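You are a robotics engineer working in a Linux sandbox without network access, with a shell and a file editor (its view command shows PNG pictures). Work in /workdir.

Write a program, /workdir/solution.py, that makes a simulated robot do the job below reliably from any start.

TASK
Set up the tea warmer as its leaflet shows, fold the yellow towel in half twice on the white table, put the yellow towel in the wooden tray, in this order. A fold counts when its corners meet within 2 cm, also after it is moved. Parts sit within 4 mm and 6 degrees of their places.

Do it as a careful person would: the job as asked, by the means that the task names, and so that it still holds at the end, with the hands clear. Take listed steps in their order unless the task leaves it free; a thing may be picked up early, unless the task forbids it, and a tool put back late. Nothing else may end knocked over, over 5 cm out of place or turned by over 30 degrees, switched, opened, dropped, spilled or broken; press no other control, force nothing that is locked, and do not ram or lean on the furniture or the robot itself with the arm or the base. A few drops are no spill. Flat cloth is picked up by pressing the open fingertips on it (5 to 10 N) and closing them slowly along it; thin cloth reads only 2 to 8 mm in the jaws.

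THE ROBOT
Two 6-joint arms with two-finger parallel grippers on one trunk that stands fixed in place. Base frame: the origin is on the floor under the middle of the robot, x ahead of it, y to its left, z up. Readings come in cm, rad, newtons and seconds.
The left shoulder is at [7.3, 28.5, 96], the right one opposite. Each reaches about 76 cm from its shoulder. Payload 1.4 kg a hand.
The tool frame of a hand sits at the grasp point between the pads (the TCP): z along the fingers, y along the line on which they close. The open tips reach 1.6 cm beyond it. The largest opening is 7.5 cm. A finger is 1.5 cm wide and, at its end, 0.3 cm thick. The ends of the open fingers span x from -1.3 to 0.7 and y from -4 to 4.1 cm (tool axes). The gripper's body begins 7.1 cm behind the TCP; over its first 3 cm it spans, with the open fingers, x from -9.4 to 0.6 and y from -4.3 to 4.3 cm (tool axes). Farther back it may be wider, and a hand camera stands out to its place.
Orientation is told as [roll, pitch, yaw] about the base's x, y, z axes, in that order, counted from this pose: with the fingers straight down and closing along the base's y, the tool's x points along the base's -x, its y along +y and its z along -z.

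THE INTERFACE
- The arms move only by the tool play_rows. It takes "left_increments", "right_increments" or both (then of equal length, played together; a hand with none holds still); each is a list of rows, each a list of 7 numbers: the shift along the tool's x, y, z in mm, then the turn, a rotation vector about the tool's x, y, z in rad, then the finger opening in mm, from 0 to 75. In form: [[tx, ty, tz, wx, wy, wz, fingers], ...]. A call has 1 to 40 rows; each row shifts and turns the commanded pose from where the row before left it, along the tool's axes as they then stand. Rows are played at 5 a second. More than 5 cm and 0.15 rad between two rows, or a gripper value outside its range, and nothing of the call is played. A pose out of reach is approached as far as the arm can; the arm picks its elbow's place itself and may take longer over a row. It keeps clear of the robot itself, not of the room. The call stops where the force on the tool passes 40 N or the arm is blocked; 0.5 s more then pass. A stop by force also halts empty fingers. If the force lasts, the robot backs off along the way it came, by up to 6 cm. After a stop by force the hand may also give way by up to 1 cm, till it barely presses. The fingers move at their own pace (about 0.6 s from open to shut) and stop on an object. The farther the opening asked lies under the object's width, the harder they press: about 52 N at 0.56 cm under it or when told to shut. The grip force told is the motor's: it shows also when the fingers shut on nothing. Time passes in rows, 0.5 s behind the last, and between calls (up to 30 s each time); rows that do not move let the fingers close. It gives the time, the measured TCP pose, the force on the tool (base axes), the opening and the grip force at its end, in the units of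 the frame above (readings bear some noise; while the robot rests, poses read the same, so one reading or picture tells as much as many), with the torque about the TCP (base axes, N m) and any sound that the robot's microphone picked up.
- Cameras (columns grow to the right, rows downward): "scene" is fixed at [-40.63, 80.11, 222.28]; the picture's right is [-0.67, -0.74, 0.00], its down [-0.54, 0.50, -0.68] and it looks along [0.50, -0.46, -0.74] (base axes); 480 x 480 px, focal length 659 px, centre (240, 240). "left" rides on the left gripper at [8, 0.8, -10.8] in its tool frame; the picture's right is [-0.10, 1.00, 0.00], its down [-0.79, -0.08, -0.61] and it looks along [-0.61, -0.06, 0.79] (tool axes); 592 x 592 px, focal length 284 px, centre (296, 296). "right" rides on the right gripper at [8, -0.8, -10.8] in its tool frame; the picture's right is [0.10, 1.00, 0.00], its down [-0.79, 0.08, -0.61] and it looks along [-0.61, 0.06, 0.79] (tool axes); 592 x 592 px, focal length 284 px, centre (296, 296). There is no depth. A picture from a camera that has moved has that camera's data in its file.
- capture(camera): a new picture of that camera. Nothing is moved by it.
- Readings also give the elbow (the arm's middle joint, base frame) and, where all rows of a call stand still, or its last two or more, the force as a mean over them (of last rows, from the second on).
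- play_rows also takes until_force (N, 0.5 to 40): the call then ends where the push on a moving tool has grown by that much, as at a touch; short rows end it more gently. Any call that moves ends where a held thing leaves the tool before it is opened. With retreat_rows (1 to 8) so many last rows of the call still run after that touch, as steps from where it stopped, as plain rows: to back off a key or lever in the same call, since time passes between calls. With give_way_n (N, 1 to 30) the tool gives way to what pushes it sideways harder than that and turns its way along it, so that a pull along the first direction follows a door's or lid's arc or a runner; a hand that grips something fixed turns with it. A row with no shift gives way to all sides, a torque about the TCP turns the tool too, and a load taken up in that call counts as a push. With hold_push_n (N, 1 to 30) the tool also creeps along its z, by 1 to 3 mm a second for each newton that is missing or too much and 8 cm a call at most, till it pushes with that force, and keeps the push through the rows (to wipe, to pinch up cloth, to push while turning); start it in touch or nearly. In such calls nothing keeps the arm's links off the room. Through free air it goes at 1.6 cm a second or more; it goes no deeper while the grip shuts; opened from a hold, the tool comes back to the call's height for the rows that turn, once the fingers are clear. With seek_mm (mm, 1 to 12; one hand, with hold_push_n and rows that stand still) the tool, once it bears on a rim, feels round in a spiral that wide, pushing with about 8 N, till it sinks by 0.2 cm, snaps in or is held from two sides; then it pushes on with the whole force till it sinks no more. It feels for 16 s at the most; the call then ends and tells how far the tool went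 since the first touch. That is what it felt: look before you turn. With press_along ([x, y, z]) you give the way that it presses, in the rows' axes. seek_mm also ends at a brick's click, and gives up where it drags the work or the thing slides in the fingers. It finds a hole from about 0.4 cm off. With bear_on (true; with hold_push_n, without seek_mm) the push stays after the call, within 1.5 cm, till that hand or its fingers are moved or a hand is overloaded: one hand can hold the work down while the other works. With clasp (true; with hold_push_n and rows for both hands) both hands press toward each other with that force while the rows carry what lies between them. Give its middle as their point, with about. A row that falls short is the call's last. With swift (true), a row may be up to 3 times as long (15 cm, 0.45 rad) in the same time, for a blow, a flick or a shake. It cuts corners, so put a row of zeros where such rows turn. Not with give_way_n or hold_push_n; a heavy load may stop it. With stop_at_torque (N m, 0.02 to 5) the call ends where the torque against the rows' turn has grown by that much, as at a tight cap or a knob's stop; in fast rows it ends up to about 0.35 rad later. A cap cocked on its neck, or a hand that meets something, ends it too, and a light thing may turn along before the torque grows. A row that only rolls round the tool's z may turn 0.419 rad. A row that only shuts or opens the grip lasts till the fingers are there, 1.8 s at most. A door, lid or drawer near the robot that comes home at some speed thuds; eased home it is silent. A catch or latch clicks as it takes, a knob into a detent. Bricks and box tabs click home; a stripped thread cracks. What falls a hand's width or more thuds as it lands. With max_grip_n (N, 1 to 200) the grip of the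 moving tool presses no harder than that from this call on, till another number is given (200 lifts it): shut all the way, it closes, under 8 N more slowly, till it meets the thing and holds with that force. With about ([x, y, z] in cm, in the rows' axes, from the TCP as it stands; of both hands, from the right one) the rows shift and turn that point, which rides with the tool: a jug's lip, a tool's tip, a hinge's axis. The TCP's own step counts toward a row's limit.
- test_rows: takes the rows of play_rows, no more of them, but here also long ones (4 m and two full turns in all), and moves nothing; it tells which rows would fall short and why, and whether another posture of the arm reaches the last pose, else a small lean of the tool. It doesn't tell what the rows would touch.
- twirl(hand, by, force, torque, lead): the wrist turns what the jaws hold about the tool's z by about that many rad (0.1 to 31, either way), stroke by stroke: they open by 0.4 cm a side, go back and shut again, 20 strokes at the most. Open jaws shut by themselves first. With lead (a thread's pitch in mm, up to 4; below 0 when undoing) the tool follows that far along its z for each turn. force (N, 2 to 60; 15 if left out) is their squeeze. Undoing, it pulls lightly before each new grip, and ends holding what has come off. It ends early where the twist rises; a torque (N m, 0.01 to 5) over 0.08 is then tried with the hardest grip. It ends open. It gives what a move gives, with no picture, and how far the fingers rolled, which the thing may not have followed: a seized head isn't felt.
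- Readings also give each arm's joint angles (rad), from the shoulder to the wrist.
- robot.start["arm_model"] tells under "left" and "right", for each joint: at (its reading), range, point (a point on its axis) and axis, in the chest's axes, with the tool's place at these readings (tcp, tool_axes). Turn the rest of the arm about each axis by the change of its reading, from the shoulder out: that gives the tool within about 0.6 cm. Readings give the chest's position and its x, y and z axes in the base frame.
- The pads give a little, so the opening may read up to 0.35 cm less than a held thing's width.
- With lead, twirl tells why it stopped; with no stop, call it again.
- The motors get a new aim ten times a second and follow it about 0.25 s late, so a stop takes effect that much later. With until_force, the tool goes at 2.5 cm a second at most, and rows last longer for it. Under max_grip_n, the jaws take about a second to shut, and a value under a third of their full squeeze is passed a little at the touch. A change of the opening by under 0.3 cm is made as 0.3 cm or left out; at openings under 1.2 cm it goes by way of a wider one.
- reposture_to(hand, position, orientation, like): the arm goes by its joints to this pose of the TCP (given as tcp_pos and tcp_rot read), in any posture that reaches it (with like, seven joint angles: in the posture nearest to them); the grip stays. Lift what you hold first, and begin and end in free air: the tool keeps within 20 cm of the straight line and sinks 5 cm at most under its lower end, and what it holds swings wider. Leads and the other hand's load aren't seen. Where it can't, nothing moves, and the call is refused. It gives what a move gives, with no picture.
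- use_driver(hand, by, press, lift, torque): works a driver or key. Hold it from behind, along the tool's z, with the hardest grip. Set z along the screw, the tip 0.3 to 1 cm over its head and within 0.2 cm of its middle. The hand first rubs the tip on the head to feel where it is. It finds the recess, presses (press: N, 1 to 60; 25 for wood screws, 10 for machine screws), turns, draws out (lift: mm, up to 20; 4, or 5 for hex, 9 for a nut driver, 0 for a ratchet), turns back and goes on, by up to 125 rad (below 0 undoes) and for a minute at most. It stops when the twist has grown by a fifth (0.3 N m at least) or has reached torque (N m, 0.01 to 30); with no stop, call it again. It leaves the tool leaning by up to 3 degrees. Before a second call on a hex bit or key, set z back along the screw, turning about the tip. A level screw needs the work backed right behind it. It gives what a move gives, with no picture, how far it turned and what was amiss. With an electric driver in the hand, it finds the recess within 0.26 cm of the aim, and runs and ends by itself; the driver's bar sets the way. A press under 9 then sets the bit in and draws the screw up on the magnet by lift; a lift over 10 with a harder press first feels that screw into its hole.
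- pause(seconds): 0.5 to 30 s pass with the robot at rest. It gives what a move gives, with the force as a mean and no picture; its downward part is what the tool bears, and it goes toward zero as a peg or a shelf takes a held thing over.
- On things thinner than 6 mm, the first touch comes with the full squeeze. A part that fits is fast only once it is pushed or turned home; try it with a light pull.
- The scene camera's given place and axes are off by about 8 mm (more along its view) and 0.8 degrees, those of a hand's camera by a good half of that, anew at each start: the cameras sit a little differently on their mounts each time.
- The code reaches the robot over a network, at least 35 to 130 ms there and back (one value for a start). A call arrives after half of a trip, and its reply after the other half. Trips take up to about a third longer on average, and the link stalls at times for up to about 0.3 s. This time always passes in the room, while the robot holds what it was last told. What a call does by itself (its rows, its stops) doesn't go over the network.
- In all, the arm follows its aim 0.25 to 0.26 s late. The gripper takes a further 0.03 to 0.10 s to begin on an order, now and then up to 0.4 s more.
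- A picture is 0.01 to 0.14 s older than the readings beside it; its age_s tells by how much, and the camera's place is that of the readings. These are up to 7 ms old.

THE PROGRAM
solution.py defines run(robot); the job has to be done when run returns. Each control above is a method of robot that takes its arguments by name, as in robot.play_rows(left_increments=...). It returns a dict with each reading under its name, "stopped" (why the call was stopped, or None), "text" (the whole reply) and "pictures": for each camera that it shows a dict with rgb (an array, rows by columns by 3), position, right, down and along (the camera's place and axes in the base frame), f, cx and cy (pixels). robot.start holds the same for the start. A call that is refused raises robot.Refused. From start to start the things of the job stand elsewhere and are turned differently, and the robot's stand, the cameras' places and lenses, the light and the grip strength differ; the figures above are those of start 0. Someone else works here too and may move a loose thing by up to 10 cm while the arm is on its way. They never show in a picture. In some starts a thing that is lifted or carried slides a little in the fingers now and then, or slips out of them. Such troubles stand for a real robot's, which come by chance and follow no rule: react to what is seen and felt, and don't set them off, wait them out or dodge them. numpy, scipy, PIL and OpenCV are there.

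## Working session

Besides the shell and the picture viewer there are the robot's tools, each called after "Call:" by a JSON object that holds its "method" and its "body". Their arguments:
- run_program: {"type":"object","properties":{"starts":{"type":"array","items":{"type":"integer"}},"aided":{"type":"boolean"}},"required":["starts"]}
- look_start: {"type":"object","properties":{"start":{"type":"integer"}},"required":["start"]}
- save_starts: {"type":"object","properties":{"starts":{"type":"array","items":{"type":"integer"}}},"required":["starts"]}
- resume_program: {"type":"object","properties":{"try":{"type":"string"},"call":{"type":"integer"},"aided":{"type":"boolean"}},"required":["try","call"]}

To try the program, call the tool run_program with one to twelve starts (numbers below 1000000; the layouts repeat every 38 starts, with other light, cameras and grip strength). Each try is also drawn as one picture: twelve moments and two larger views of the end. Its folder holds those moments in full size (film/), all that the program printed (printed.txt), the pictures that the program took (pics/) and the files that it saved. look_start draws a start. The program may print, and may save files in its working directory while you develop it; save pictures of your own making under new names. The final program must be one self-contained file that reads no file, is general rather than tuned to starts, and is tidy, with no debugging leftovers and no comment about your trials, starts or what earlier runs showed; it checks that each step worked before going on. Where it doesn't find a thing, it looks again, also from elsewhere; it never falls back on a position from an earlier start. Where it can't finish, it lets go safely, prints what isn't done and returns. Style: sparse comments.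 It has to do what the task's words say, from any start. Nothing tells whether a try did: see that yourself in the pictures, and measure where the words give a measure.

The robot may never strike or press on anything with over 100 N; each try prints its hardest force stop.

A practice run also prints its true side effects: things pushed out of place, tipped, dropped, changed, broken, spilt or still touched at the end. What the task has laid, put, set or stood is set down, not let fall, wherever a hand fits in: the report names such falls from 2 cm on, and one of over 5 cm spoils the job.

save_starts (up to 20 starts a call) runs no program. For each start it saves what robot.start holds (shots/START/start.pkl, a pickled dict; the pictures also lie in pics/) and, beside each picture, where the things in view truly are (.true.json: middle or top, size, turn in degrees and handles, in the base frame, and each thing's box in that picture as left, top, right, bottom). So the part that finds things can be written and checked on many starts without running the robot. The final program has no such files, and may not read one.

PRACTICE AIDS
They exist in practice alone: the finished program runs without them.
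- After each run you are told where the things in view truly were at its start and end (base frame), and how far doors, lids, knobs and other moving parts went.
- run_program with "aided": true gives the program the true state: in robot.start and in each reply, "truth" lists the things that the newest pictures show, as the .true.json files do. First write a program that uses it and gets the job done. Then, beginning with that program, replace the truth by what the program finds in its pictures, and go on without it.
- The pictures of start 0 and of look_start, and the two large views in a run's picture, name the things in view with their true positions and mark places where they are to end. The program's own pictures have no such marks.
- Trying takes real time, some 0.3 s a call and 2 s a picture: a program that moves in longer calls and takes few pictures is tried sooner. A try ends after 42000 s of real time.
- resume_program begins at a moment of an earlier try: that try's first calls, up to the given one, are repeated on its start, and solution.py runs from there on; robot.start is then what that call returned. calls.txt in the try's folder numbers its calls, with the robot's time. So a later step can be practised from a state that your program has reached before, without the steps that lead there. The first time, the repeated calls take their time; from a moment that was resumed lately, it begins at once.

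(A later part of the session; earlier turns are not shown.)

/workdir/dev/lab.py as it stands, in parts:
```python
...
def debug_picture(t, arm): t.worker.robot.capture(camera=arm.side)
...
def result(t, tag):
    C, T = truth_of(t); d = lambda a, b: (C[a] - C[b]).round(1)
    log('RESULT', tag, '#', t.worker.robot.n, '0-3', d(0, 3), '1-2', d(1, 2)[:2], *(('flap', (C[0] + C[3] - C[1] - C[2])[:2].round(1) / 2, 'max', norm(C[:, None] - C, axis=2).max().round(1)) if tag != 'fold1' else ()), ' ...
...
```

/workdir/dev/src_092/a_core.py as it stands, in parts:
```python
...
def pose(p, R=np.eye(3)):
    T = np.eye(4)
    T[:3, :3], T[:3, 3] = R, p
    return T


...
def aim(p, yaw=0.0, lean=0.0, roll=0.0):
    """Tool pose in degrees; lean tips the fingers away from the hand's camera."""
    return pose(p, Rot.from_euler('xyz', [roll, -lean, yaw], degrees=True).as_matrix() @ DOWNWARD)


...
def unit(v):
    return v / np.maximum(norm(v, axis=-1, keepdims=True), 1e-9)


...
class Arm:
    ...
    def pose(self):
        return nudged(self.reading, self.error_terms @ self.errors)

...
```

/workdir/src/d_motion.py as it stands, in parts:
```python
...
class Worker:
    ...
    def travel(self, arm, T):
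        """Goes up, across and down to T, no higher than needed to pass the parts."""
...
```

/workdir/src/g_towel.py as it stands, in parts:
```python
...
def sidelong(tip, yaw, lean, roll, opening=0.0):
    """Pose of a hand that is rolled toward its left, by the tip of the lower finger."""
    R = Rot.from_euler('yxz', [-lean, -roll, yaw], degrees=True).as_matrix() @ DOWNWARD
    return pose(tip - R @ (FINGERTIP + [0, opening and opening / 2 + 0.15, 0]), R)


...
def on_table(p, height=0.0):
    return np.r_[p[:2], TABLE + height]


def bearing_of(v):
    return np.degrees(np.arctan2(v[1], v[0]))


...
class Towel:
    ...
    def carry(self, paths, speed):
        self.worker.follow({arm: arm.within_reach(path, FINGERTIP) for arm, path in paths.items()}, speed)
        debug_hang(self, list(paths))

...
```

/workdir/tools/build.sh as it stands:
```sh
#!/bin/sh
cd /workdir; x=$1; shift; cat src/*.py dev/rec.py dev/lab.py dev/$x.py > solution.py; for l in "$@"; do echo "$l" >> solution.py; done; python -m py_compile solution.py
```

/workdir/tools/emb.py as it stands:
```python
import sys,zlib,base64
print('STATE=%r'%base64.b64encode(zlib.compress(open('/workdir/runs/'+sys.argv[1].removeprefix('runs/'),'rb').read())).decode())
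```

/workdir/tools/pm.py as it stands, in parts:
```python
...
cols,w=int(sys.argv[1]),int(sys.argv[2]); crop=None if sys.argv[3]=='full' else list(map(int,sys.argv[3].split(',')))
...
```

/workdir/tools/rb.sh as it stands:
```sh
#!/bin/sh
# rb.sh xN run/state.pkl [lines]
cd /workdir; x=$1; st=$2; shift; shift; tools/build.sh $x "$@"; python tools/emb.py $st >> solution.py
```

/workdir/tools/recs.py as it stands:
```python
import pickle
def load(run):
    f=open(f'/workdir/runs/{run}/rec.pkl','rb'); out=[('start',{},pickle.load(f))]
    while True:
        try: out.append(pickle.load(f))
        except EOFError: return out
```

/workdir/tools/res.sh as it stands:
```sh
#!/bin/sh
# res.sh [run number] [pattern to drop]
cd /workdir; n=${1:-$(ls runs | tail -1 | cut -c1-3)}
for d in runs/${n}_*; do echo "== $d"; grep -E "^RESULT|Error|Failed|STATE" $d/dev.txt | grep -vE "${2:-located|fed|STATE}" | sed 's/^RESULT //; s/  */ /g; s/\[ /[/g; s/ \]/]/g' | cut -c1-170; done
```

Call:
{"method": "resume_program", "body": {"try": "092_start13", "call": 320, "aided": true}}

```text
start 13: the program ran to its end; ended at 444 s after 16 calls; force stops 0; side effects: none; picture: runs/094_start13/film.png
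truly, at the start (base frame, cm): green tea warmer middle [54.0, -19.5, 76.5], turned -45.0 degrees; tealight middle [40.2, -24.3, 74.8], turned -95.0 degrees; cross grate middle [38.3, -31.8, 74.6], turned -50.0 degrees; green teapot middle [53.0, -46.6, 78.4], turned -178.0 degrees; ginger piece middle [35.0, -22.1, 74.8], turned -93.0 degrees; steel infuser middle [55.3, -31.0, 77.0], turned -90.0 degrees; blooming tea ball middle [38.6, -15.0, 76.0], turned -94.0 degrees; green teapot lid middle [35.9, -48.6, 75.9], turned -42.0 degrees; yellow towel middle [51.5, 7.9, 74.1], its own corners [[35.4, 26.2, 74.2], [36.6, -10.0, 74.3], [66.7, -9.9, 74.1], [65.5, 26.4, 74.1]], 100% lying open; white table top [56.5, -3.0, 74.0], turned -90.0 degrees; towel tray top [50.3, 37.4, 74.5], turned 0.0 degrees; little dish middle [38.6, -15.0, 74.6], turned -94.0 degrees; gingerbread roof middle [31.5, -75.5, 75.2], turned 0.0 degrees; lower tree half middle [45.5, -71.1, 78.7], turned -90.0 degrees; gingerbread fence middle [40.5, -75.5, 76.9], turned -90.0 degrees; wooden tray middle [50.3, 37.4, 75.2], turned 0.0 degrees
truly, at the end (base frame, cm): green tea warmer middle [54.0, -19.5, 76.5], turned -45.0 degrees; tealight middle [54.1, -19.5, 75.4], turned -85.0 degrees; cross grate middle [54.0, -19.4, 78.8], turned -45.0 degrees; green teapot middle [54.0, -19.6, 83.8], turned -135.0 degrees; green teapot lid middle [54.1, -19.4, 89.6], turned -32.0 degrees; yellow towel middle [42.1, 4.4, 74.6], its own corners [[45.5, -6.3, 74.3], [49.7, -4.0, 74.1], [49.4, -4.6, 74.3], [48.8, -3.6, 74.7]], 28% lying open; white table top [56.5, -3.0, 74.0], turned -90.0 degrees; towel tray top [50.3, 37.4, 74.5], turned 0.0 degrees; little dish middle [38.6, -15.0, 74.6], turned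 -94.0 degrees; wooden tray middle [50.3, 37.4, 75.2], turned 0.0 degrees; lower tree half middle [45.5, -71.1, 78.7], turned -90.0 degrees; gingerbread roof middle [31.5, -75.5, 75.2], turned 0.0 degrees; gingerbread fence middle [40.5, -75.5, 76.9], turned -90.0 degrees
```

```bash
cd /workdir && tools/res.sh 094; python tools/pm.py 4 380 60,0,540,380 $(grep -E "^RESULT (start|pat|diag|across)" runs/094_start13/dev.txt | sed 's/.*# \([0-9]*\) .*/094_start13:\1/')
```

```text
== runs/094_start13
start # 322 0-3 [0.1 -0.5 0.2] 1-2 [0.3 0.6] flap [-0.5 0.45] max 1.1 top 4.2
[36.92 12.77 75.29] [0. 0. 1.3]
pat peak # 328 0-3 [0.1 -0.4 0.2] 1-2 [0.3 0.6] flap [-0.5 0.5] max 1.1 top 4.2
diag # 332 0-3 [0.2 -0.5 0.3] 1-2 [0.3 0.6] flap [-0.45 0.45] max 1.1 top 2.6
across # 336 0-3 [-3.3 -2.7 -0.4] 1-2 [0.3 0.6] flap [-2.4 -0.65] max 4.8 top 2.8
```

View /workdir/view/m.png

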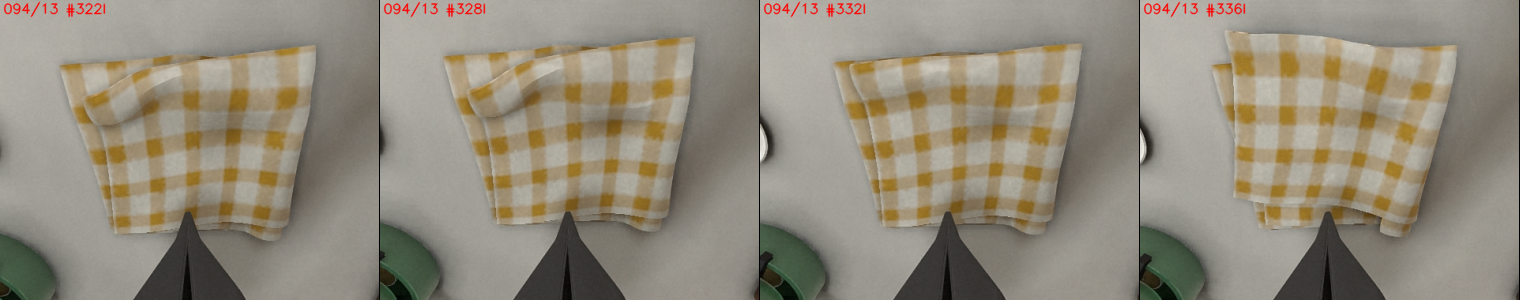

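```bash
cd /workdir && cat > /tmp/v.txt <<'EOF'
V='''
C=t.corners; fw=unit(C[1]+C[2]-C[0]-C[3]); ac=unit(C[1]-C[2]); yaw=bearing_of(fw)+90
def hand(p,z,roll=0,lean=15): return sidelong(on_table(p,z),yaw,lean,roll)
def top(tag):
    L.opening=0.
    T=aim(0,0,0); R0=aim(0,0,-5)[:3,:3]; c=on_table(C[:2].mean(0)+[2,0],21)
    w.travel(L,pose(c-R0@L.mount[:3,3],R0)); debug_picture(t,L); result(t,tag)
p=C[1]-8*fw-8*ac
for z in (2.8,2.4,2.1,1.8,1.5):
    t.carry({L:[hand(p,6,20),hand(p,z,20),hand((p+C[1])/2,z,20)]},1.0)
    t.carry({L:[hand(C[1]+0.5*fw,z,20),hand(C[1]+fw+ac,6,20)]},1.0)
    top('diag %.1f'%z)
'''
EOF
tools/rb.sh x15 runs/092_start13/state2.pkl "$(cat /tmp/v.txt)"; cat > tools/tops.sh <<'EOF'
#!/bin/sh
cd /workdir; a=""; for d in runs/$1_*; do a="$a $(grep -E "^RESULT ($2)" $d/dev.txt | sed "s/.*# \([0-9]*\) .*/$(basename $d):\1/")"; done; python tools/pm.py ${3:-5} ${4:-300} ${5:-60,0,540,380} $a
EOF
chmod +x tools/tops.sh
```

```text
(no output)
```

Call:
{"method": "resume_program", "body": {"try": "092_start13", "call": 320, "aided": true}}

```text
start 13: the program ran to its end; ended at 466 s after 30 calls; force stops 0; side effects: none; picture: runs/095_start13/film.png
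truly, at the start (base frame, cm): green tea warmer middle [54.0, -19.5, 76.5], turned -45.0 degrees; tealight middle [40.2, -24.3, 74.8], turned -95.0 degrees; cross grate middle [38.3, -31.8, 74.6], turned -50.0 degrees; green teapot middle [53.0, -46.6, 78.4], turned -178.0 degrees; ginger piece middle [35.0, -22.1, 74.8], turned -93.0 degrees; steel infuser middle [55.3, -31.0, 77.0], turned -90.0 degrees; blooming tea ball middle [38.6, -15.0, 76.0], turned -94.0 degrees; green teapot lid middle [35.9, -48.6, 75.9], turned -42.0 degrees; yellow towel middle [51.5, 7.9, 74.1], its own corners [[35.4, 26.2, 74.2], [36.6, -10.0, 74.3], [66.7, -9.9, 74.1], [65.5, 26.4, 74.1]], 100% lying open; white table top [56.5, -3.0, 74.0], turned -90.0 degrees; towel tray top [50.3, 37.4, 74.5], turned 0.0 degrees; little dish middle [38.6, -15.0, 74.6], turned -94.0 degrees; gingerbread roof middle [31.5, -75.5, 75.2], turned 0.0 degrees; lower tree half middle [45.5, -71.1, 78.7], turned -90.0 degrees; gingerbread fence middle [40.5, -75.5, 76.9], turned -90.0 degrees; wooden tray middle [50.3, 37.4, 75.2], turned 0.0 degrees
truly, at the end (base frame, cm): green tea warmer middle [54.0, -19.5, 76.5], turned -45.0 degrees; tealight middle [54.1, -19.5, 75.4], turned -85.0 degrees; cross grate middle [54.0, -19.4, 78.8], turned -45.0 degrees; green teapot middle [54.0, -19.6, 83.8], turned -135.0 degrees; green teapot lid middle [54.1, -19.4, 89.6], turned -32.0 degrees; yellow towel middle [42.6, 4.7, 74.5], its own corners [[49.2, -4.1, 74.7], [49.7, -4.0, 74.1], [49.4, -4.6, 74.3], [49.0, -3.6, 74.5]], 27% lying open; white table top [56.5, -3.0, 74.0], turned -90.0 degrees; towel tray top [50.3, 37.4, 74.5], turned 0.0 degrees; little dish middle [38.6, -15.0, 74.6], turned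 -94.0 degrees; wooden tray middle [50.3, 37.4, 75.2], turned 0.0 degrees; lower tree half middle [45.5, -71.1, 78.7], turned -90.0 degrees; gingerbread roof middle [31.5, -75.5, 75.2], turned 0.0 degrees; gingerbread fence middle [40.5, -75.5, 76.9], turned -90.0 degrees
```

```bash
cd /workdir && tools/res.sh 095; grep hang runs/095*/dev.txt | sed -n '1~2p' | cut -c1-40; tools/tops.sh 095 diag
```

```text
== runs/095_start13
diag 2.8 # 326 0-3 [0.1 -0.5 0.2] 1-2 [0.3 0.6] flap [-0.5 0.45] max 1.1 top 3.3
diag 2.4 # 332 0-3 [0.1 -0.5 0.3] 1-2 [0.3 0.6] flap [-0.5 0.45] max 1.1 top 3.1
diag 2.1 # 338 0-3 [0.1 -0.5 0.3] 1-2 [0.3 0.6] flap [-0.5 0.45] max 1.1 top 2.9
diag 1.8 # 344 0-3 [0.1 -0.5 0.3] 1-2 [0.3 0.6] flap [-0.5 0.45] max 1.1 top 2.7
diag 1.5 # 350 0-3 [0.2 -0.5 0.2] 1-2 [0.3 0.6] flap [-0.45 0.45] max 1.1 top 2.6
   hang 322 [38.7 -0.   2.4] [0.0]  [10.
   hang 328 [38.9 -0.3  2.2] [0.0]  [10.
   hang 334 [38.6 -0.1  1.8] [0.0]  [10.
   hang 340 [38.5 -0.1  1.2] [0.0]  [10.
   hang 346 [38.8 -0.1  1.1] [0.0]  [10.
```

View /workdir/view/m.png

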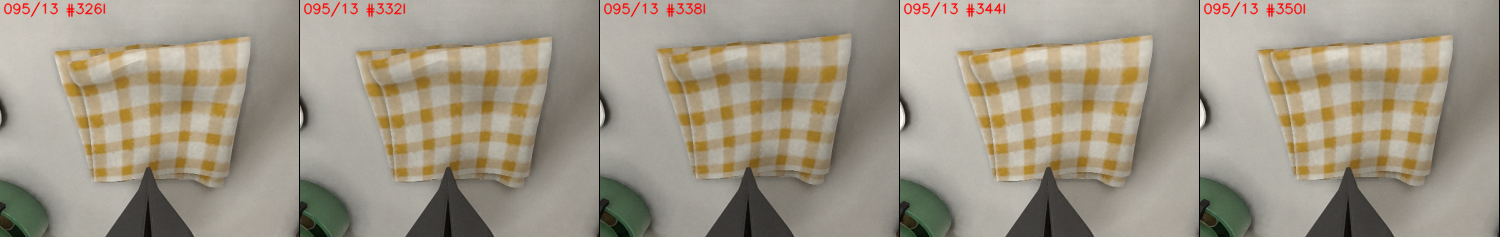

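```bash
cd /workdir && wc -l src/*.py && cat src/g_towel.py
```

```text
   231 src/a_core.py
   181 src/b_shapes.py
   426 src/c_vision.py
   169 src/d_motion.py
   347 src/e_tea.py
   104 src/f_cloth.py
   616 src/g_towel.py
    22 src/h_run.py
  2096 total


# ---------------------------------------------------------------- the towel

TOWEL_SEARCH_POSES = [(42, 28, 101, 0, 20), (44, 16, 98, -25, 25), (38, 2, 98, -30, 15), (38, 34, 96, 25, 15),
                      (48, 40, 98, 10, 30), (30, 20, 100, 0, 0)]
PRESS = 9
CLEAR = 0.6
WIDE, NARROW = 4.2, 1.8  # the stroke of the jaws that pushes up a ridge
DROOP = ((1.2, 1.5, 1.8, 2.1, 2.5, 3.0, 4.0),  # for each length that juts over the rim: how far inside and how high it ends
         (0.3, 0.9, 1.5, 1.9, 2.1, 2.2, 3.2),
         (4.0, 3.5, 2.9, 2.2, 1.5, 0.8, 0.6))


def tip_pose(tip, *angles):
    return aim(tip - aim(0, *angles)[:3, :3] @ FINGERTIP, *angles)


def sidelong(tip, yaw, lean, roll, opening=0.0):
    """Pose of a hand that is rolled toward its left, by the tip of the lower finger."""
    R = Rot.from_euler('yxz', [-lean, -roll, yaw], degrees=True).as_matrix() @ DOWNWARD
    return pose(tip - R @ (FINGERTIP + [0, opening and opening / 2 + 0.15, 0]), R)


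def tip_of(arm):
    return apply(arm.pose, FINGERTIP)


def on_table(p, height=0.0):
    return np.r_[p[:2], TABLE + height]


def bearing_of(v):
    return np.degrees(np.arctan2(v[1], v[0]))


def leftward(v):
    return v[::-1] * [-1, 1]


def ordered(corners):
    return corners[[np.argmax(corners @ way) for way in ((-1, 1), (-1, -1), (1, -1), (1, 1))]]


def sides(C):
    """Depth and width of an outline."""
    return norm([C[3] + C[2] - C[1] - C[0], C[0] + C[3] - C[1] - C[2]], axis=1) / 2


class Sheet:
    """The towel as it was surveyed, and where it lies now."""

    def __init__(self, plan, corners, height):
        self.plan, self.height = plan, height
        self.origin = self.middle = corners.mean(0)
        self.outline, self.angle = corners - self.origin, 0.0

    def place(self, offsets):
        return self.middle + turned(offsets, self.angle)

    def follow(self, plan):
        patch = grid(*np.ptp(self.outline, axis=0)[:, None] * [-0.5, 0.5] + [-4, 4], 0.7)
        middle, angle, likeness = self.plan.match(plan, self.origin, patch, self.middle, self.angle, BY_OUTLINE)
        log('RESULT located', middle.round(1), round(angle, 1), round(likeness, 2))
        if likeness > 0.75:
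            self.middle, self.angle = middle, angle
        return likeness > 0.75

    def spot(self, plan, offset, guess, bearing):
        """Where the check pattern shows that point of the sheet to be."""
        patch = turned(grid((-3, 7), (-9, 9), 0.4), bearing)
        return self.plan.match(plan, self.origin + offset, patch, guess, self.angle, BY_PATTERN)[0]


class Towel:
    def __init__(self, worker):
        self.worker, self.world, self.tray = worker, worker.world, worker.things['tray']
        self.left, self.right = worker.arms
        self.corners = self.sheet = self.size = None
        self.brink = None  # nearer than this, cloth may hang over the table's edge
        self.roll = {arm: 0.0 for arm in worker.arms}

    # -- seeing

    def plan(self, arm, view, height, brink=None):
        hiding = [thing for thing in self.world.known() if thing.colour != 'white']
        plan = Plan(view, self.world.rendering(view, arm, hiding)[1] == 0, TABLE + height, brink or self.brink or MAP_ORIGIN[0])
        debug_plan(self, plan)
        return plan

    def see(self, arm, height=0.15):
        view = self.worker.look(arm)
        if arm is self.left and (self.tray.pose is None or self.tray in view.lost and view.sizes[self.tray] > 60):
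            self.world.find(view, arm, self.tray, (25, 0), (78, 68))
        return self.plan(arm, view, height)

    def find(self):
        arm, largest_area = self.left, 0
        for distance, yaw in ((42, -45), (34, -20)):
            self.worker.travel(arm, self.worker.viewpoint(arm, self.worker.things['warmer'].pose[:3, 3] + 7 * UP, distance, yaw))
            self.worker.look(arm)
        for count, (x, y, z, yaw, lean) in enumerate(TOWEL_SEARCH_POSES):
            if count >= 4 and self.tray.pose is not None and self.corners is not None:
                return
            self.worker.travel(arm, aim((x, y, z), yaw, lean))
            plan = self.see(arm)
            arm.opening = 0.0
            if plan.cloth.sum() > max(largest_area, 3000):
                self.corners, largest_area = plan.box(), plan.cloth.sum()
        if self.tray.pose is None or self.corners is None:
            raise Failed('cannot find the ' + ('tray' if self.tray.pose is None else 'towel'))

    def survey(self, height=0.15, tries=3):
        """Measures the towel's outline from above."""
        arm = self.left
        arm.opening = 0.0
        for yaw in (0, -20, 20)[:tries]:
            self.worker.travel(arm, self.worker.overview(arm, np.insert(self.corners, 2, TABLE, axis=1), yaw))
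            plan = self.see(arm, height)
            if plan.cloth.sum() < 3000:
                self.find()
                continue
            self.corners = plan.box()
            corners = [plan.corner(self.corners, i) for i in range(4)]
            if all(corner is not None for corner in corners):
                self.corners = np.array(corners)
                debug_corners(self, 'survey')
                return plan
        debug_corners(self, 'rough')
        return plan

    def locate(self, arm):
        sheet, arm.opening = self.sheet, 0.0
        for distance, yaw in ((32, -45), (38, -20), (38, -70)):
            self.worker.travel(arm, self.worker.viewpoint(arm, on_table(sheet.middle + [2, 0]), distance, yaw * arm.sign))
            if sheet.follow(self.see(arm, sheet.height)):
                return
        raise Moved

    # -- handling

    def lean_for(self, arm, point, yaw, least=0):
        """The least lean with which the fingertips get there."""
        leans = np.arange(least, 41, 4)
        room = arm.room([tip_pose(on_table(point, 1), yaw, lean) for lean in leans])
        return leans[np.argmax(np.r_[room[:-1], 1] > 0.08)]

    def hand_at(self, arm, point, height, yaw, least=0):
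        return arm.within_reach([tip_pose(on_table(point, height), yaw, self.lean_for(arm, point, yaw, least))], FINGERTIP)[0]

    def press(self, arm, at, force=PRESS):
        self.worker.move(arm, raised(at, 2.2), 2.5)
        self.worker.settle(arm, raised(at, 0.9), 0.15, 0.4, 3)
        self.bear(arm, force)

    def bear(self, arm, force):
        """Presses down with both fingertips."""
        worker, options = self.worker, dict(hold_push_n=force, press_along=(-arm.pose[2, :3]).tolist())
        worker.jaws(arm, *[arm.opening] * 10, **options)
        slopes = [arm.pose[2, 1]]  # dev
        for _ in range(2):  # the push rolls the soft wrist, and one fingertip would not bear
            slope = arm.pose[2, 1] - np.radians(self.roll[arm])
            if abs(slope) > 0.004:
                level = nudged(arm.reading @ pose(FINGERTIP), np.r_[0, 0, 0, np.cross(UP, arm.pose[:3, 1]) * slope]) @ pose(-FINGERTIP)
                worker.play({arm: rows_between(arm.reading, [level] * 2, [arm.opening] * 2, [2, 3])}, **options)
                slopes.append(arm.pose[2, 1])  # dev
        log('   press', arm.side, self.worker.robot.n, tip_of(arm).round(1), 'slope', np.degrees(slopes).round(1), arm.force[2])

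    def ease(self, arms, height=0.2):
        """The arms are soft: this takes the push off till the fingertips are just clear."""
        clear = {arm: arm.pose[2, 3] + height for arm in arms}
        for _ in range(10):
            low = [arm for arm in arms if arm.pose[2, 3] < clear[arm]]
            if not low:
                return
            self.worker.follow({arm: [raised(arm.pose, max(0.35, arm.force[2] / 4 - 1))] for arm in low}, 1.0)

    def slide_jaws(self, arms, opening, pace=3, drift=np.zeros(3)):
        """Sets the jaws slowly, while the hand shifts by the drift for each cm that they close."""
        for _ in range(3):
            count, rows = max(int(pace * max(abs(arm.width - opening) for arm in arms)), 1), {}
            for arm in arms:
                arm.opening, widths = opening, np.r_[np.linspace(arm.width, opening, count + 1), [opening] * 3]
                steps = np.outer(-np.diff(widths), drift @ arm.pose[:3, :3])
                rows[arm] = (10 * np.c_[steps, 0 * steps, widths[1:]]).tolist()
            if not self.worker.play(rows, max_grip_n=200):
                return

    def carry(self, paths, speed):
        self.worker.follow({arm: arm.within_reach(path, FINGERTIP) for arm, path in paths.items()}, speed)
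        debug_hang(self, list(paths))

    def nearer_hand(self):
        """Chooses a hand for the middle of the towel, and parks the other."""
        arm, other = sorted(self.worker.arms, key=lambda arm: norm(self.sheet.middle - arm.points[0, :2]) - 2 * arm.sign)
        self.worker.park(other)
        return arm

    def shove(self, arm, point, shift, swing=0.0):
        """Presses the open fingertips on the towel at that point, and moves and turns them."""
        worker, arm.opening, yaw = self.worker, 7.0, arm.bearing(point) - swing / 2
        lean = max(self.lean_for(arm, point, yaw), self.lean_for(arm, point + shift, yaw + swing))
        start = self.hand_at(arm, point, self.sheet.height, yaw, lean)
        worker.travel(arm, raised(start, 4))
        self.press(arm, start, 4 + abs(swing) / 16)
        tip, move = arm.pose @ pose(FINGERTIP), np.r_[shift * 1.1, 0, 0, 0, np.radians(swing)]
        self.carry({arm: [nudged(tip, move * s) @ pose(-FINGERTIP) for s in (0.25, 0.5, 0.75, 1)]}, 1.0)
        worker.lift(arm, 6)

    def slide(self, arm, goal, angle, near=2.0, straight=7.0):
        """Slides and turns the towel on the table."""
        sheet = self.sheet
        for _ in range(6):
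            if norm(goal - sheet.middle) < near and abs(angle - sheet.angle) < straight:
                return
            shift, swing = goal - sheet.middle, np.clip(1.1 * (angle - sheet.angle), -60, 60)
            self.shove(arm, sheet.middle + shift * (0.8 if abs(swing) < 10 else 0), shift, swing)
            sheet.middle, sheet.angle = sheet.middle + shift, sheet.angle + swing * 0.72
            self.locate(arm)
            result(self, 'slid %d' % swing)

    def smooth_out(self):
        """Pulls the far half of the towel away from a ridge across its middle."""
        sheet, arm = self.sheet, self.nearer_hand()
        self.shove(arm, sheet.middle + [4, 0], np.array([5.5, 0]))
        sheet.middle = sheet.middle + [3, 0]
        self.locate(arm)
        if arm is self.right:
            self.worker.park(arm)
        log('RESULT   flattened', (truth_of(self)[0][[3, 2], 0] - truth_of(self)[0][[0, 1], 0]).round(1), round(truth_of(self)[1]['top_z'] - 74, 1))

    def lay(self, grips, way, length, end, floors, trail=1.2, stretch=0.0, tilt=35):
        """Trails the hanging cloth down that way, so that the hands' middle ends at that place."""
        axis, starts = np.cross(UP, np.r_[way, 0]), {arm: T @ pose(FINGERTIP) for arm, T in grips.items()}
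        here = np.mean([T[:2, 3] for T in starts.values()], axis=0)

        def hand(arm, share, height):
            shift = end - way * trail * length * (1 - share) - here + stretch * unit(starts[arm][:2, 3] - here)
            return nudged(starts[arm], np.r_[shift, height + floors[arm] * share, axis * np.radians(tilt * share)]) @ pose(-FINGERTIP)

        self.carry({arm: [shifted(hand(arm, 0, length + 5.5), np.r_[-3 * way, 0])] for arm in grips}, 1.8)
        angles = np.radians((0, 20, 40, 55, 70, 90))
        self.carry({arm: [hand(arm, np.sin(a), 1.0 + (length - 0.5) * np.cos(a)) for a in angles] for arm in grips}, 1.0)

    def let_go(self, arms, forward, sweep=2.5, opening=3.0):
        """Opens the fingers and brushes the ridge over as they leave."""
        self.slide_jaws(arms, opening, 1)
        steps = np.c_[np.outer((sweep - 1, sweep, sweep + 1), forward), (0.3, 1.3, 5.0)]
        for arm in arms:
            clear = arm.pose[2, 3] + 4
            self.carry({arm: [shifted(arm.pose, step) for step in steps]}, 1.0)
            if arm.pose[2, 3] < clear:
                self.worker.lift(arm, 5)

    def press_on(self, arm, offset, bearing, bias):
        """Presses the open fingertips on either side of a point of the sheet."""
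        sheet, arm.opening = self.sheet, WIDE
        self.worker.travel(arm, self.hand_at(arm, sheet.place(offset), 9, bearing + sheet.angle))
        plan, before = self.see(arm, sheet.height), sheet.middle
        if not sheet.follow(plan) or norm(sheet.middle - before) > 3:
            raise Moved
        point = sheet.spot(plan, offset, sheet.place(offset), bearing)
        self.worker.move(arm, self.hand_at(arm, point, 3, bearing + sheet.angle))
        point = sheet.spot(self.glance(arm)[0], offset, point, bearing)
        self.press(arm, self.hand_at(arm, point + bias, sheet.height, bearing + sheet.angle))
        return point

    def glance(self, arm):
        return self.plan(arm, self.worker.picture(arm), self.sheet.height), tip_of(arm)[:2]

    def lopsided(self, arm, before, point):
        """How much more cloth has come in since an earlier glance under the finger along the tool's y than under the other."""
        plan, tip = self.glance(arm)
        amounts = []
        for outward in np.outer((1, -1), unit(arm.pose[:2, 1])):
            place = before.match(plan, point, turned(grid((3.5, 10), (-4, 4), 0.3), bearing_of(outward)), tip, 0, BY_PATTERN)[0]
            amounts.append((tip - place) @ outward)
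        log('RESULT fed', arm.side, round(self.roll[arm], 1), np.array(amounts))
        return amounts[0] - amounts[1]

    def seat(self, arm, offset, bearing):
        """Presses on the sheet, till the place is right and a short stroke of the jaws shows that both fingertips bear."""
        gain, last, bias = 1.0, 0.0, np.zeros(2)
        for _ in range(8):
            point = self.press_on(arm, offset, bearing, bias)
            plan, tip = self.glance(arm)
            miss = self.sheet.spot(plan, offset, point, bearing) - tip
            log('RESULT miss', arm.side, miss, bias)
            if abs(miss @ arm.pose[:2, 1]) > 0.3:
                bias = np.clip(bias + 0.7 * miss, -1, 1)
            else:
                self.slide_jaws([arm], WIDE - 0.9)
                slip = np.clip(self.lopsided(arm, plan, tip) / 0.9, -1, 1)
                if abs(slip) < 0.4:
                    return plan, tip
                self.slide_jaws([arm], WIDE)
                gain *= 0.6 if slip * last < 0 else 1
                self.roll[arm], last = self.roll[arm] + gain * slip, slip
            self.worker.lift(arm, 6)
        raise Failed('cannot get a hold on the towel')

    def gather(self, offsets, bearing):
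        """Pushes up a ridge between two points of the sheet, and grips it at both; false if that came out uneven."""
< truncated lines 314-365 >
...rners, 0.15)
            if self.size is None:
                self.brink, self.size = self.corners[:2, 0].min() - 4, sides(self.corners)
            if sides(self.corners)[0] > self.size[0] - 0.8:
                return
            self.smooth_out()
            self.corners = self.sheet.place(self.sheet.outline)
        raise Failed('the towel does not lie flat')

    def lift_by_middle(self, inset=2.0, askew=12):
        """Brings the towel within reach of both hands, which then take it at the middle of its sides."""
        for _ in range(6):
            try:
                if self.sheet is None:
                    self.find()
                    self.measure()
                side = (self.sheet.outline[0] + self.sheet.outline[3]) / 2
                offsets = {arm: arm.sign * (side - inset * unit(side)) - [0.1, 0.5] for arm in self.worker.arms}
                bearing = bearing_of(side) - 90 - askew
                self.slide(self.left, self.within_both_reach(offsets, bearing), bearing_of(self.rim(0)[1]) - bearing_of(side))
                if self.gather(offsets, bearing):
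                    return
                self.smooth_out()
            except Moved:
                log('RESULT ! towel moved')
                self.worker.withdraw()
                self.sheet = None
        raise Failed('cannot gather the towel')

    def first_fold(self, jut=2.3):
        """Both hands gather a ridge across the middle, lift it and lay the hanging towel down toward the robot."""
        worker, arms = self.worker, self.worker.arms
        self.lift_by_middle()
        C = self.sheet.outline
        side, half = (C[0] + C[3]) / 2, norm(C[3] + C[2] - C[1] - C[0]) / 4
        crease = max(self.brink + 5, self.tray.pose[0, 3] - 16, 32)
        point, left = self.rim(crease + half / 2)
        forward, tips = -leftward(left), [tip_of(arm) for arm in arms]
        end = point + left * (jut - norm(side)) - forward * (half / 2 - 2)
        square = upright(np.mean(tips, axis=0), bearing_of(left) - bearing_of(tips[0] - tips[1])) @ pose(-np.mean(tips, axis=0))
        grips = {arm: raised(square @ arm.pose, -2) for arm in arms}
        self.carry({arm: [raised(arm.pose, z) for z in (0.5 * half, half + 1)] for arm in arms}, 1.8)
        self.lay(grips, -forward, half - 2, end, {self.left: 2.5, self.right: 0}, stretch=0.4)
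        self.let_go(arms, -forward, 1.5, 2.0)
        self.corners = end + np.array([(0, 1), (0, -1), (1, -1), (1, 1)]) * [half, norm(side)] @ np.array([forward, left]) - 2 * forward
        worker.park(self.right)
        self.corners = self.strip()
        if abs(sides(self.corners) - self.size * [0.5, 1] + [0, jut]).max() > 3:
            raise Failed('the first fold came out askew')

    def strip(self):
        """The once folded towel's corners, taken from the part that lies flat."""
        plan = self.survey(0.4, 1)
        point, inward = self.rim(self.corners[:, 0].mean())
        plan.cloth &= (map_points(np.moveaxis(np.indices(MAP_SHAPE), 0, -1)) - point) @ inward < -9
        C = plan.box()
        left = unit(C[0] + C[3] - C[1] - C[2])
        C[[0, 3]] += np.outer((point - C[[0, 3]]) @ inward / (left @ inward), left)
        log('RESULT strip', sides(C).round(1), C.ravel().round(1), truth_of(self)[0][:, :2].ravel())
        return C

    def jut(self, x):
        """How much of the lower layer juts over the tray's rim at that x, as seen from inside the tray."""
        view = self.worker.look(self.left, self.tray)
        (point, inward), along, lengths = self.rim(x), np.arange(-5, 5, 0.1), np.arange(1.2, 4, 0.05)
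        inside, height = (np.interp(lengths, DROOP[0], values) for values in DROOP[1:])
        places = np.r_[point, TABLE] - along[:, None, None] * np.r_[leftward(inward), 0] + np.c_[np.outer(inside, inward), height]
        cloth = not_wood(cv2.remap(view.image, (view.project(places)[0] - 0.5).astype(np.float32), None, cv2.INTER_LINEAR))
        im = view.rgb.copy()  # dev
        for q, c in zip(view.project(places)[0][::10, ::4].reshape(-1, 2), cloth[::10, ::4].ravel()): cv2.circle(im, (int(q[0]), int(q[1])), 1, (0, 0, 255) if c else (255, 0, 0), -1)  # dev
        cv2.imwrite('plan_%03d.jpg' % self.worker.robot.n, im[:330, 150:480, ::-1])  # dev
        juts = 1.2 + 0.05 * cloth.sum(1)
        log('RESULT jut', self.worker.robot.n, np.round([np.median(juts[abs(along - a) < 0.8]) for a in (-4, -2, 0, 2, 4)], 2), 'true', truth_of(self)[0][[0, 3], 0] - x, (truth_of(self)[0][[0, 3], :2] - point) @ inward, truth_of(self)[0][[0, 3], 2] - 74, 'cam', ((view.pose[:2, 3] - point) @ inward).round(1), (view.pose[2, 3] - 74).round(1))
        return np.median(juts[abs(along) < 1.5])

    def shift_strip(self, x, distance):
        """Draws the towel that much farther over the rim, or back from it."""
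        worker, arm = self.worker, self.left
        point, inward = self.rim(x + 1)
        arm.opening, at = 0.0, self.hand_at(arm, point - (9 if distance > 0 else 26) * inward, 0.4, bearing_of(inward) - 90, 12)
        worker.travel(arm, raised(at, 4))
        self.press(arm, at, 4)
        before = arm.pose  # dev
        way = inward * np.sign(distance)
        goal = shifted(arm.pose, np.r_[way * (abs(distance) + 0.3), 0])
        for _ in range(3):
            if gap(arm.pose, goal)[:2] @ way > 0.1:
                worker.move(arm, goal, 0.5)
        log('RESULT drawn', round(distance, 2), (arm.pose - before)[:3, 3])
        worker.lift(arm, 6)

    def scoop(self, x, lean, roll=55, opening=3.6, best=1.8, low=1.4):
        """Slips one finger under the end that lies on the tray's rim, and grips both layers."""
        worker, arm, missed = self.worker, self.left, False

        def hand(u, z):
            point, inward = self.rim(x)
            return sidelong(on_table(point + u * inward, z), bearing_of(inward) - 90, lean, roll, opening)

        for attempt in range(8):
            arm.opening = opening
            worker.travel(arm, hand(6, 4))
            excess = self.jut(x) - best
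            if excess > 0.4 and attempt % 4 < 3:  # a longer end droops, and the finger would only push it away
                self.shift_strip(x, -min(excess, 1.2))
            elif excess < -0.5 + 0.4 * missed and attempt % 4 < 3:
                self.shift_strip(x, 0.8)
                missed = False
            else:
                worker.move(arm, hand(3.2, 2.8))
                worker.settle(arm, hand(3.2, low), 0.2, 0.2)
                debug_scoop(self, x, 'start')
                worker.move(arm, hand(0.15, low), 0.5)
                debug_scoop(self, x, 'in')
                self.slide_jaws([arm], 0.0, 2, np.r_[self.rim(x)[1], 0] * np.cos(np.radians(roll)) / 2)
                debug_scoop(self, x, 'shut')
                if arm.width > 0.13:
                    return
                self.slide_jaws([arm], 1.5, 2)
                worker.move(arm, hand(4.5, 2.8), 0.8)
                missed = True
        raise Failed('cannot get a hold on the end of the towel')

    def overhang(self, arm, forward, hold, guess):
        """How far beyond the fingertips the held flap will end, by its stripes right under the camera."""
        sheet, (plan, tip) = self.sheet, (self.see(arm, 1.3), tip_of(arm)[:2])
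        C, back = sheet.outline, (tip - apply(arm.pose, arm.mount[:3, 3])[:2]) @ forward
        left = unit(C[0] + C[3])
        point, angle = C[0] + hold * unit(C[3] - C[0]) - (back + guess) * left, bearing_of(forward) - bearing_of(left)
        place, twist, likeness = sheet.plan.match(plan, sheet.origin + point, grid((-2, 5), (-3.5, 3.5), 0.25), tip - back * forward, angle, BY_PATTERN)
        beyond = (place + turned(C[0] - point, angle) - tip) @ forward
        log('RESULT overhang', round(guess, 1), round(beyond, 2), (place - tip + back * forward).round(2), round(twist - angle), round(likeness, 2), 'back', round(back, 1))
        return beyond if likeness > 0.4 else guess

    def second_fold(self, hold=9.6, h=8, lag=45, flap=3.6, land=1.5, sweep=4.5, aside=-1.3, stroke=1.6, stroke2=2.3):
        """The left hand takes the end off the rim and carries it over to the other end."""
        arm, C = self.left, self.corners.copy()
        forward, across = unit(C[1] + C[2] - C[0] - C[3]), unit(C[1] - C[2])
        yaw, lean, rolls = bearing_of(forward) + 90, 20, np.arange(15, 32, 4)
        room = arm.room([sidelong(on_table(C[2] + hold * across - 3 * forward, 3), yaw, lean, roll) for roll in rolls])
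        roll = rolls[np.argmax(np.r_[room[:-1], 1] > 0.15)]

        def hand(point, ahead, z, roll=lag):
            return sidelong(on_table(point + ahead * forward, z), yaw, lean, roll)

        self.scoop(C[3, 0] - hold - 0.2, lean)
        start = tip_of(arm)[:2]
        self.carry({arm: [hand(start, *step) for step in ((0, 6), (2, h - 1), (6, h), (16, h - 1))]}, 1.5)
        seen = self.see(arm, 0.4).corner(C, 2, 6.0)
        log('RESULT far corner', roll, C[2] - truth_of(self)[0][2, :2], seen is not None and seen - truth_of(self)[0][2, :2])
        end = (C[2] if seen is None else seen) + (hold + aside) * across
        self.carry({arm: [hand(end, -flap - 5, 4.5), hand(end, -flap - 1.8, 2.3)]}, 1.0)
        flap = self.overhang(arm, forward, hold + aside, flap)
        goal = end - forward * (flap - 0.1)
        self.carry({arm: [hand(goal, -0.2, 2.3)]}, 0.5)
        self.carry({arm: [hand(goal, 0, 2.1, roll), hand(goal, 0, land, roll)]}, 1.0)
        tip = tip_of(arm)  # dev
        self.let_go([arm], forward, sweep)
        log('RESULT landed', (tip - on_table(goal)).round(1), (truth_of(self)[0] - tip)[:, :2].ravel().round(1))
        result(self, 'released')
        arm.opening, edge = 0.0, end - (hold + aside - 2) * across
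        self.carry({arm: [hand(edge, ahead, z, 32) for ahead, z in ((-1, 7), (-8, 6), (-7, stroke + 0.3), (0.5, stroke), (1.5, 6))]}, 1.2)
        result(self, 'stroked')
        edge = edge + across * (norm(C[1] - C[2]) - 6)
        self.carry({arm: [hand(edge, ahead, z, 32) for ahead, z in ((-10, 6), (-10, stroke2 + 0.8), (-6, stroke2 + 0.1), (0, stroke2), (1.5, 6))]}, 1.2)
        C[[0, 3]] = (C[[0, 3]] + C[[1, 2]]) / 2
        self.corners = C
        self.sheet = Sheet(self.survey(0.8, 1), self.corners, 0.8)
        log('RESULT folded', sides(self.corners).round(1))
        if abs(sides(self.corners) - self.size / 2).max() > 3:
            raise Failed('the second fold came out askew')

    def turn_round(self, push=3):
        """Turns the folded towel's first crease toward the tray: drawn by that side, the layers stay together."""
        sheet = self.sheet
        C, inward, arm = self.corners, self.rim(sheet.middle[0])[1], self.nearer_hand()
        goal = sheet.middle + [np.clip(self.tray.pose[0, 3] - sheet.middle[0], -push, push), 0]
        try:
            self.slide(arm, goal, wrap(bearing_of(inward) - bearing_of(C[0] + C[1] - C[2] - C[3])), 5, 12)
        except Moved:
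            self.worker.withdraw()
            return self.find()
        self.corners = ordered(sheet.place(sheet.outline))
        if arm is self.right:
            self.worker.park(arm)

    def take(self, inside, roll, opening=3.6):
        """Slips one finger along the table under the folded towel's left side, and grips all its layers."""
        worker, arm, C = self.worker, self.left, self.corners
        out, point = unit(C[0] + C[3] - C[1] - C[2]), (C[0] + C[3]) / 2
        arm.opening, yaw = 0.0, bearing_of(out) - 90
        worker.travel(arm, worker.viewpoint(arm, on_table(point - 2 * out), 22, yaw - 90))
        beyond = self.see(arm, 0.8).edge(point, out)
        if beyond is None:
            return False
        point, arm.opening = point + out * beyond, opening

        def hand(ahead, z):
            return arm.within_reach([sidelong(on_table(point + out * ahead, z), yaw, 15, roll, opening)], FINGERTIP)[0]

        worker.travel(arm, hand(2, 5))
        worker.move(arm, hand(1.2, 2))
        worker.settle(arm, hand(1.2, 0.6), 0.2, 0.3, 2)
        push = dict(hold_push_n=2, press_along=(-arm.pose[2, :3]).tolist())
        T = arm.pose  # dev
        worker.jaws(arm, *[opening] * 6, **push)
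        log('RESULT touched', round(beyond, 1), (arm.pose - T)[:3, 3], arm.force)
        worker.move(arm, shifted(arm.pose, np.r_[-out * (1.2 + inside), 0]), 0.5, **push)
        log('RESULT under', (arm.pose - T)[:3, 3], arm.force)
        debug_picture(self, arm)
        self.ease([arm])
        self.slide_jaws([arm], 0.0, 2)
        log('RESULT taken', arm.width); result(self, 'taken')
        if arm.width > 0.15:
            return True
        worker.jaws(arm, opening, opening)
        worker.move(arm, hand(2, 5))
        return False

    def into_tray(self, roll=58, inside=1.2, high=5.5, final=14.7):
        """Draws the folded towel over the rim."""
        arm, lean = self.left, 15
        self.turn_round()
        result(self, 'turned')
        for deeper in (0, 0.5, 1.0):
            if self.take(inside + deeper, roll):
                break
            self.survey(0.8)
        else:
            raise Failed('cannot get a hold on the folded towel')
        middle = self.tray.pose[0, 3]
        rim, inward = self.rim(np.clip(tip_of(arm)[0], middle - 1, middle + 1))

        def over(u, z, roll):
            return sidelong(on_table(rim + u * inward, z), bearing_of(inward) - 90, lean, roll)

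        self.carry({arm: [raised(arm.pose, 1), over(-7, 3, roll), over(-2, high, roll), over(8, high, roll)]}, 1.2)
        result(self, 'on rim')
        self.carry({arm: [over(final + 0.8, high - 0.5, roll)]}, 1.2)
        result(self, 'inside')
        self.carry({arm: [over(final + 0.2, 3, 25), over(final, 1.8, 20)]}, 1.0)
        self.slide_jaws([arm], 1.6, 1)
        self.carry({arm: [shifted(arm.pose, np.r_[inward * u, z]) for u, z in ((1, 1.5), (3.5, 3.5), (5, 8))]}, 1.0)
        log('RESULT tail', ((truth_of(self)[0][:, :2] - rim) @ inward).round(1), truth_of(self)[0][:, 2] - 74)
        for _ in range(3):
            covered, draped = self.in_tray()
            log('RESULT in tray', round(covered, 2), round(draped, 2))
            if covered < 0.3:
                break
            if draped < 0.1:
                return
            self.shove(arm, self.tray.pose[:2, 3] + inward, 2 * inward)
        raise Failed('the towel does not lie inside the tray')

    def in_tray(self):
        """The shares of the tray's floor and of its right wall's top that are covered."""
        arm, (point, inward) = self.left, self.rim(self.tray.pose[0, 3])
        arm.opening = 0.0
        self.worker.travel(arm, self.worker.viewpoint(arm, on_table(point + 5 * inward), 28, 20))
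        view, axes = self.worker.look(arm), np.array([leftward(inward), inward])
        places = (np.insert(point + grid((-12, 12), across, 0.3) @ axes, 2, TABLE + z, axis=1) for across, z in (((1, 19), 1), ((-0.4, -0.2), 2.5)))
        return [np.mean(lookup(not_wood(view.image), view.project(X)[0])) for X in places]
```

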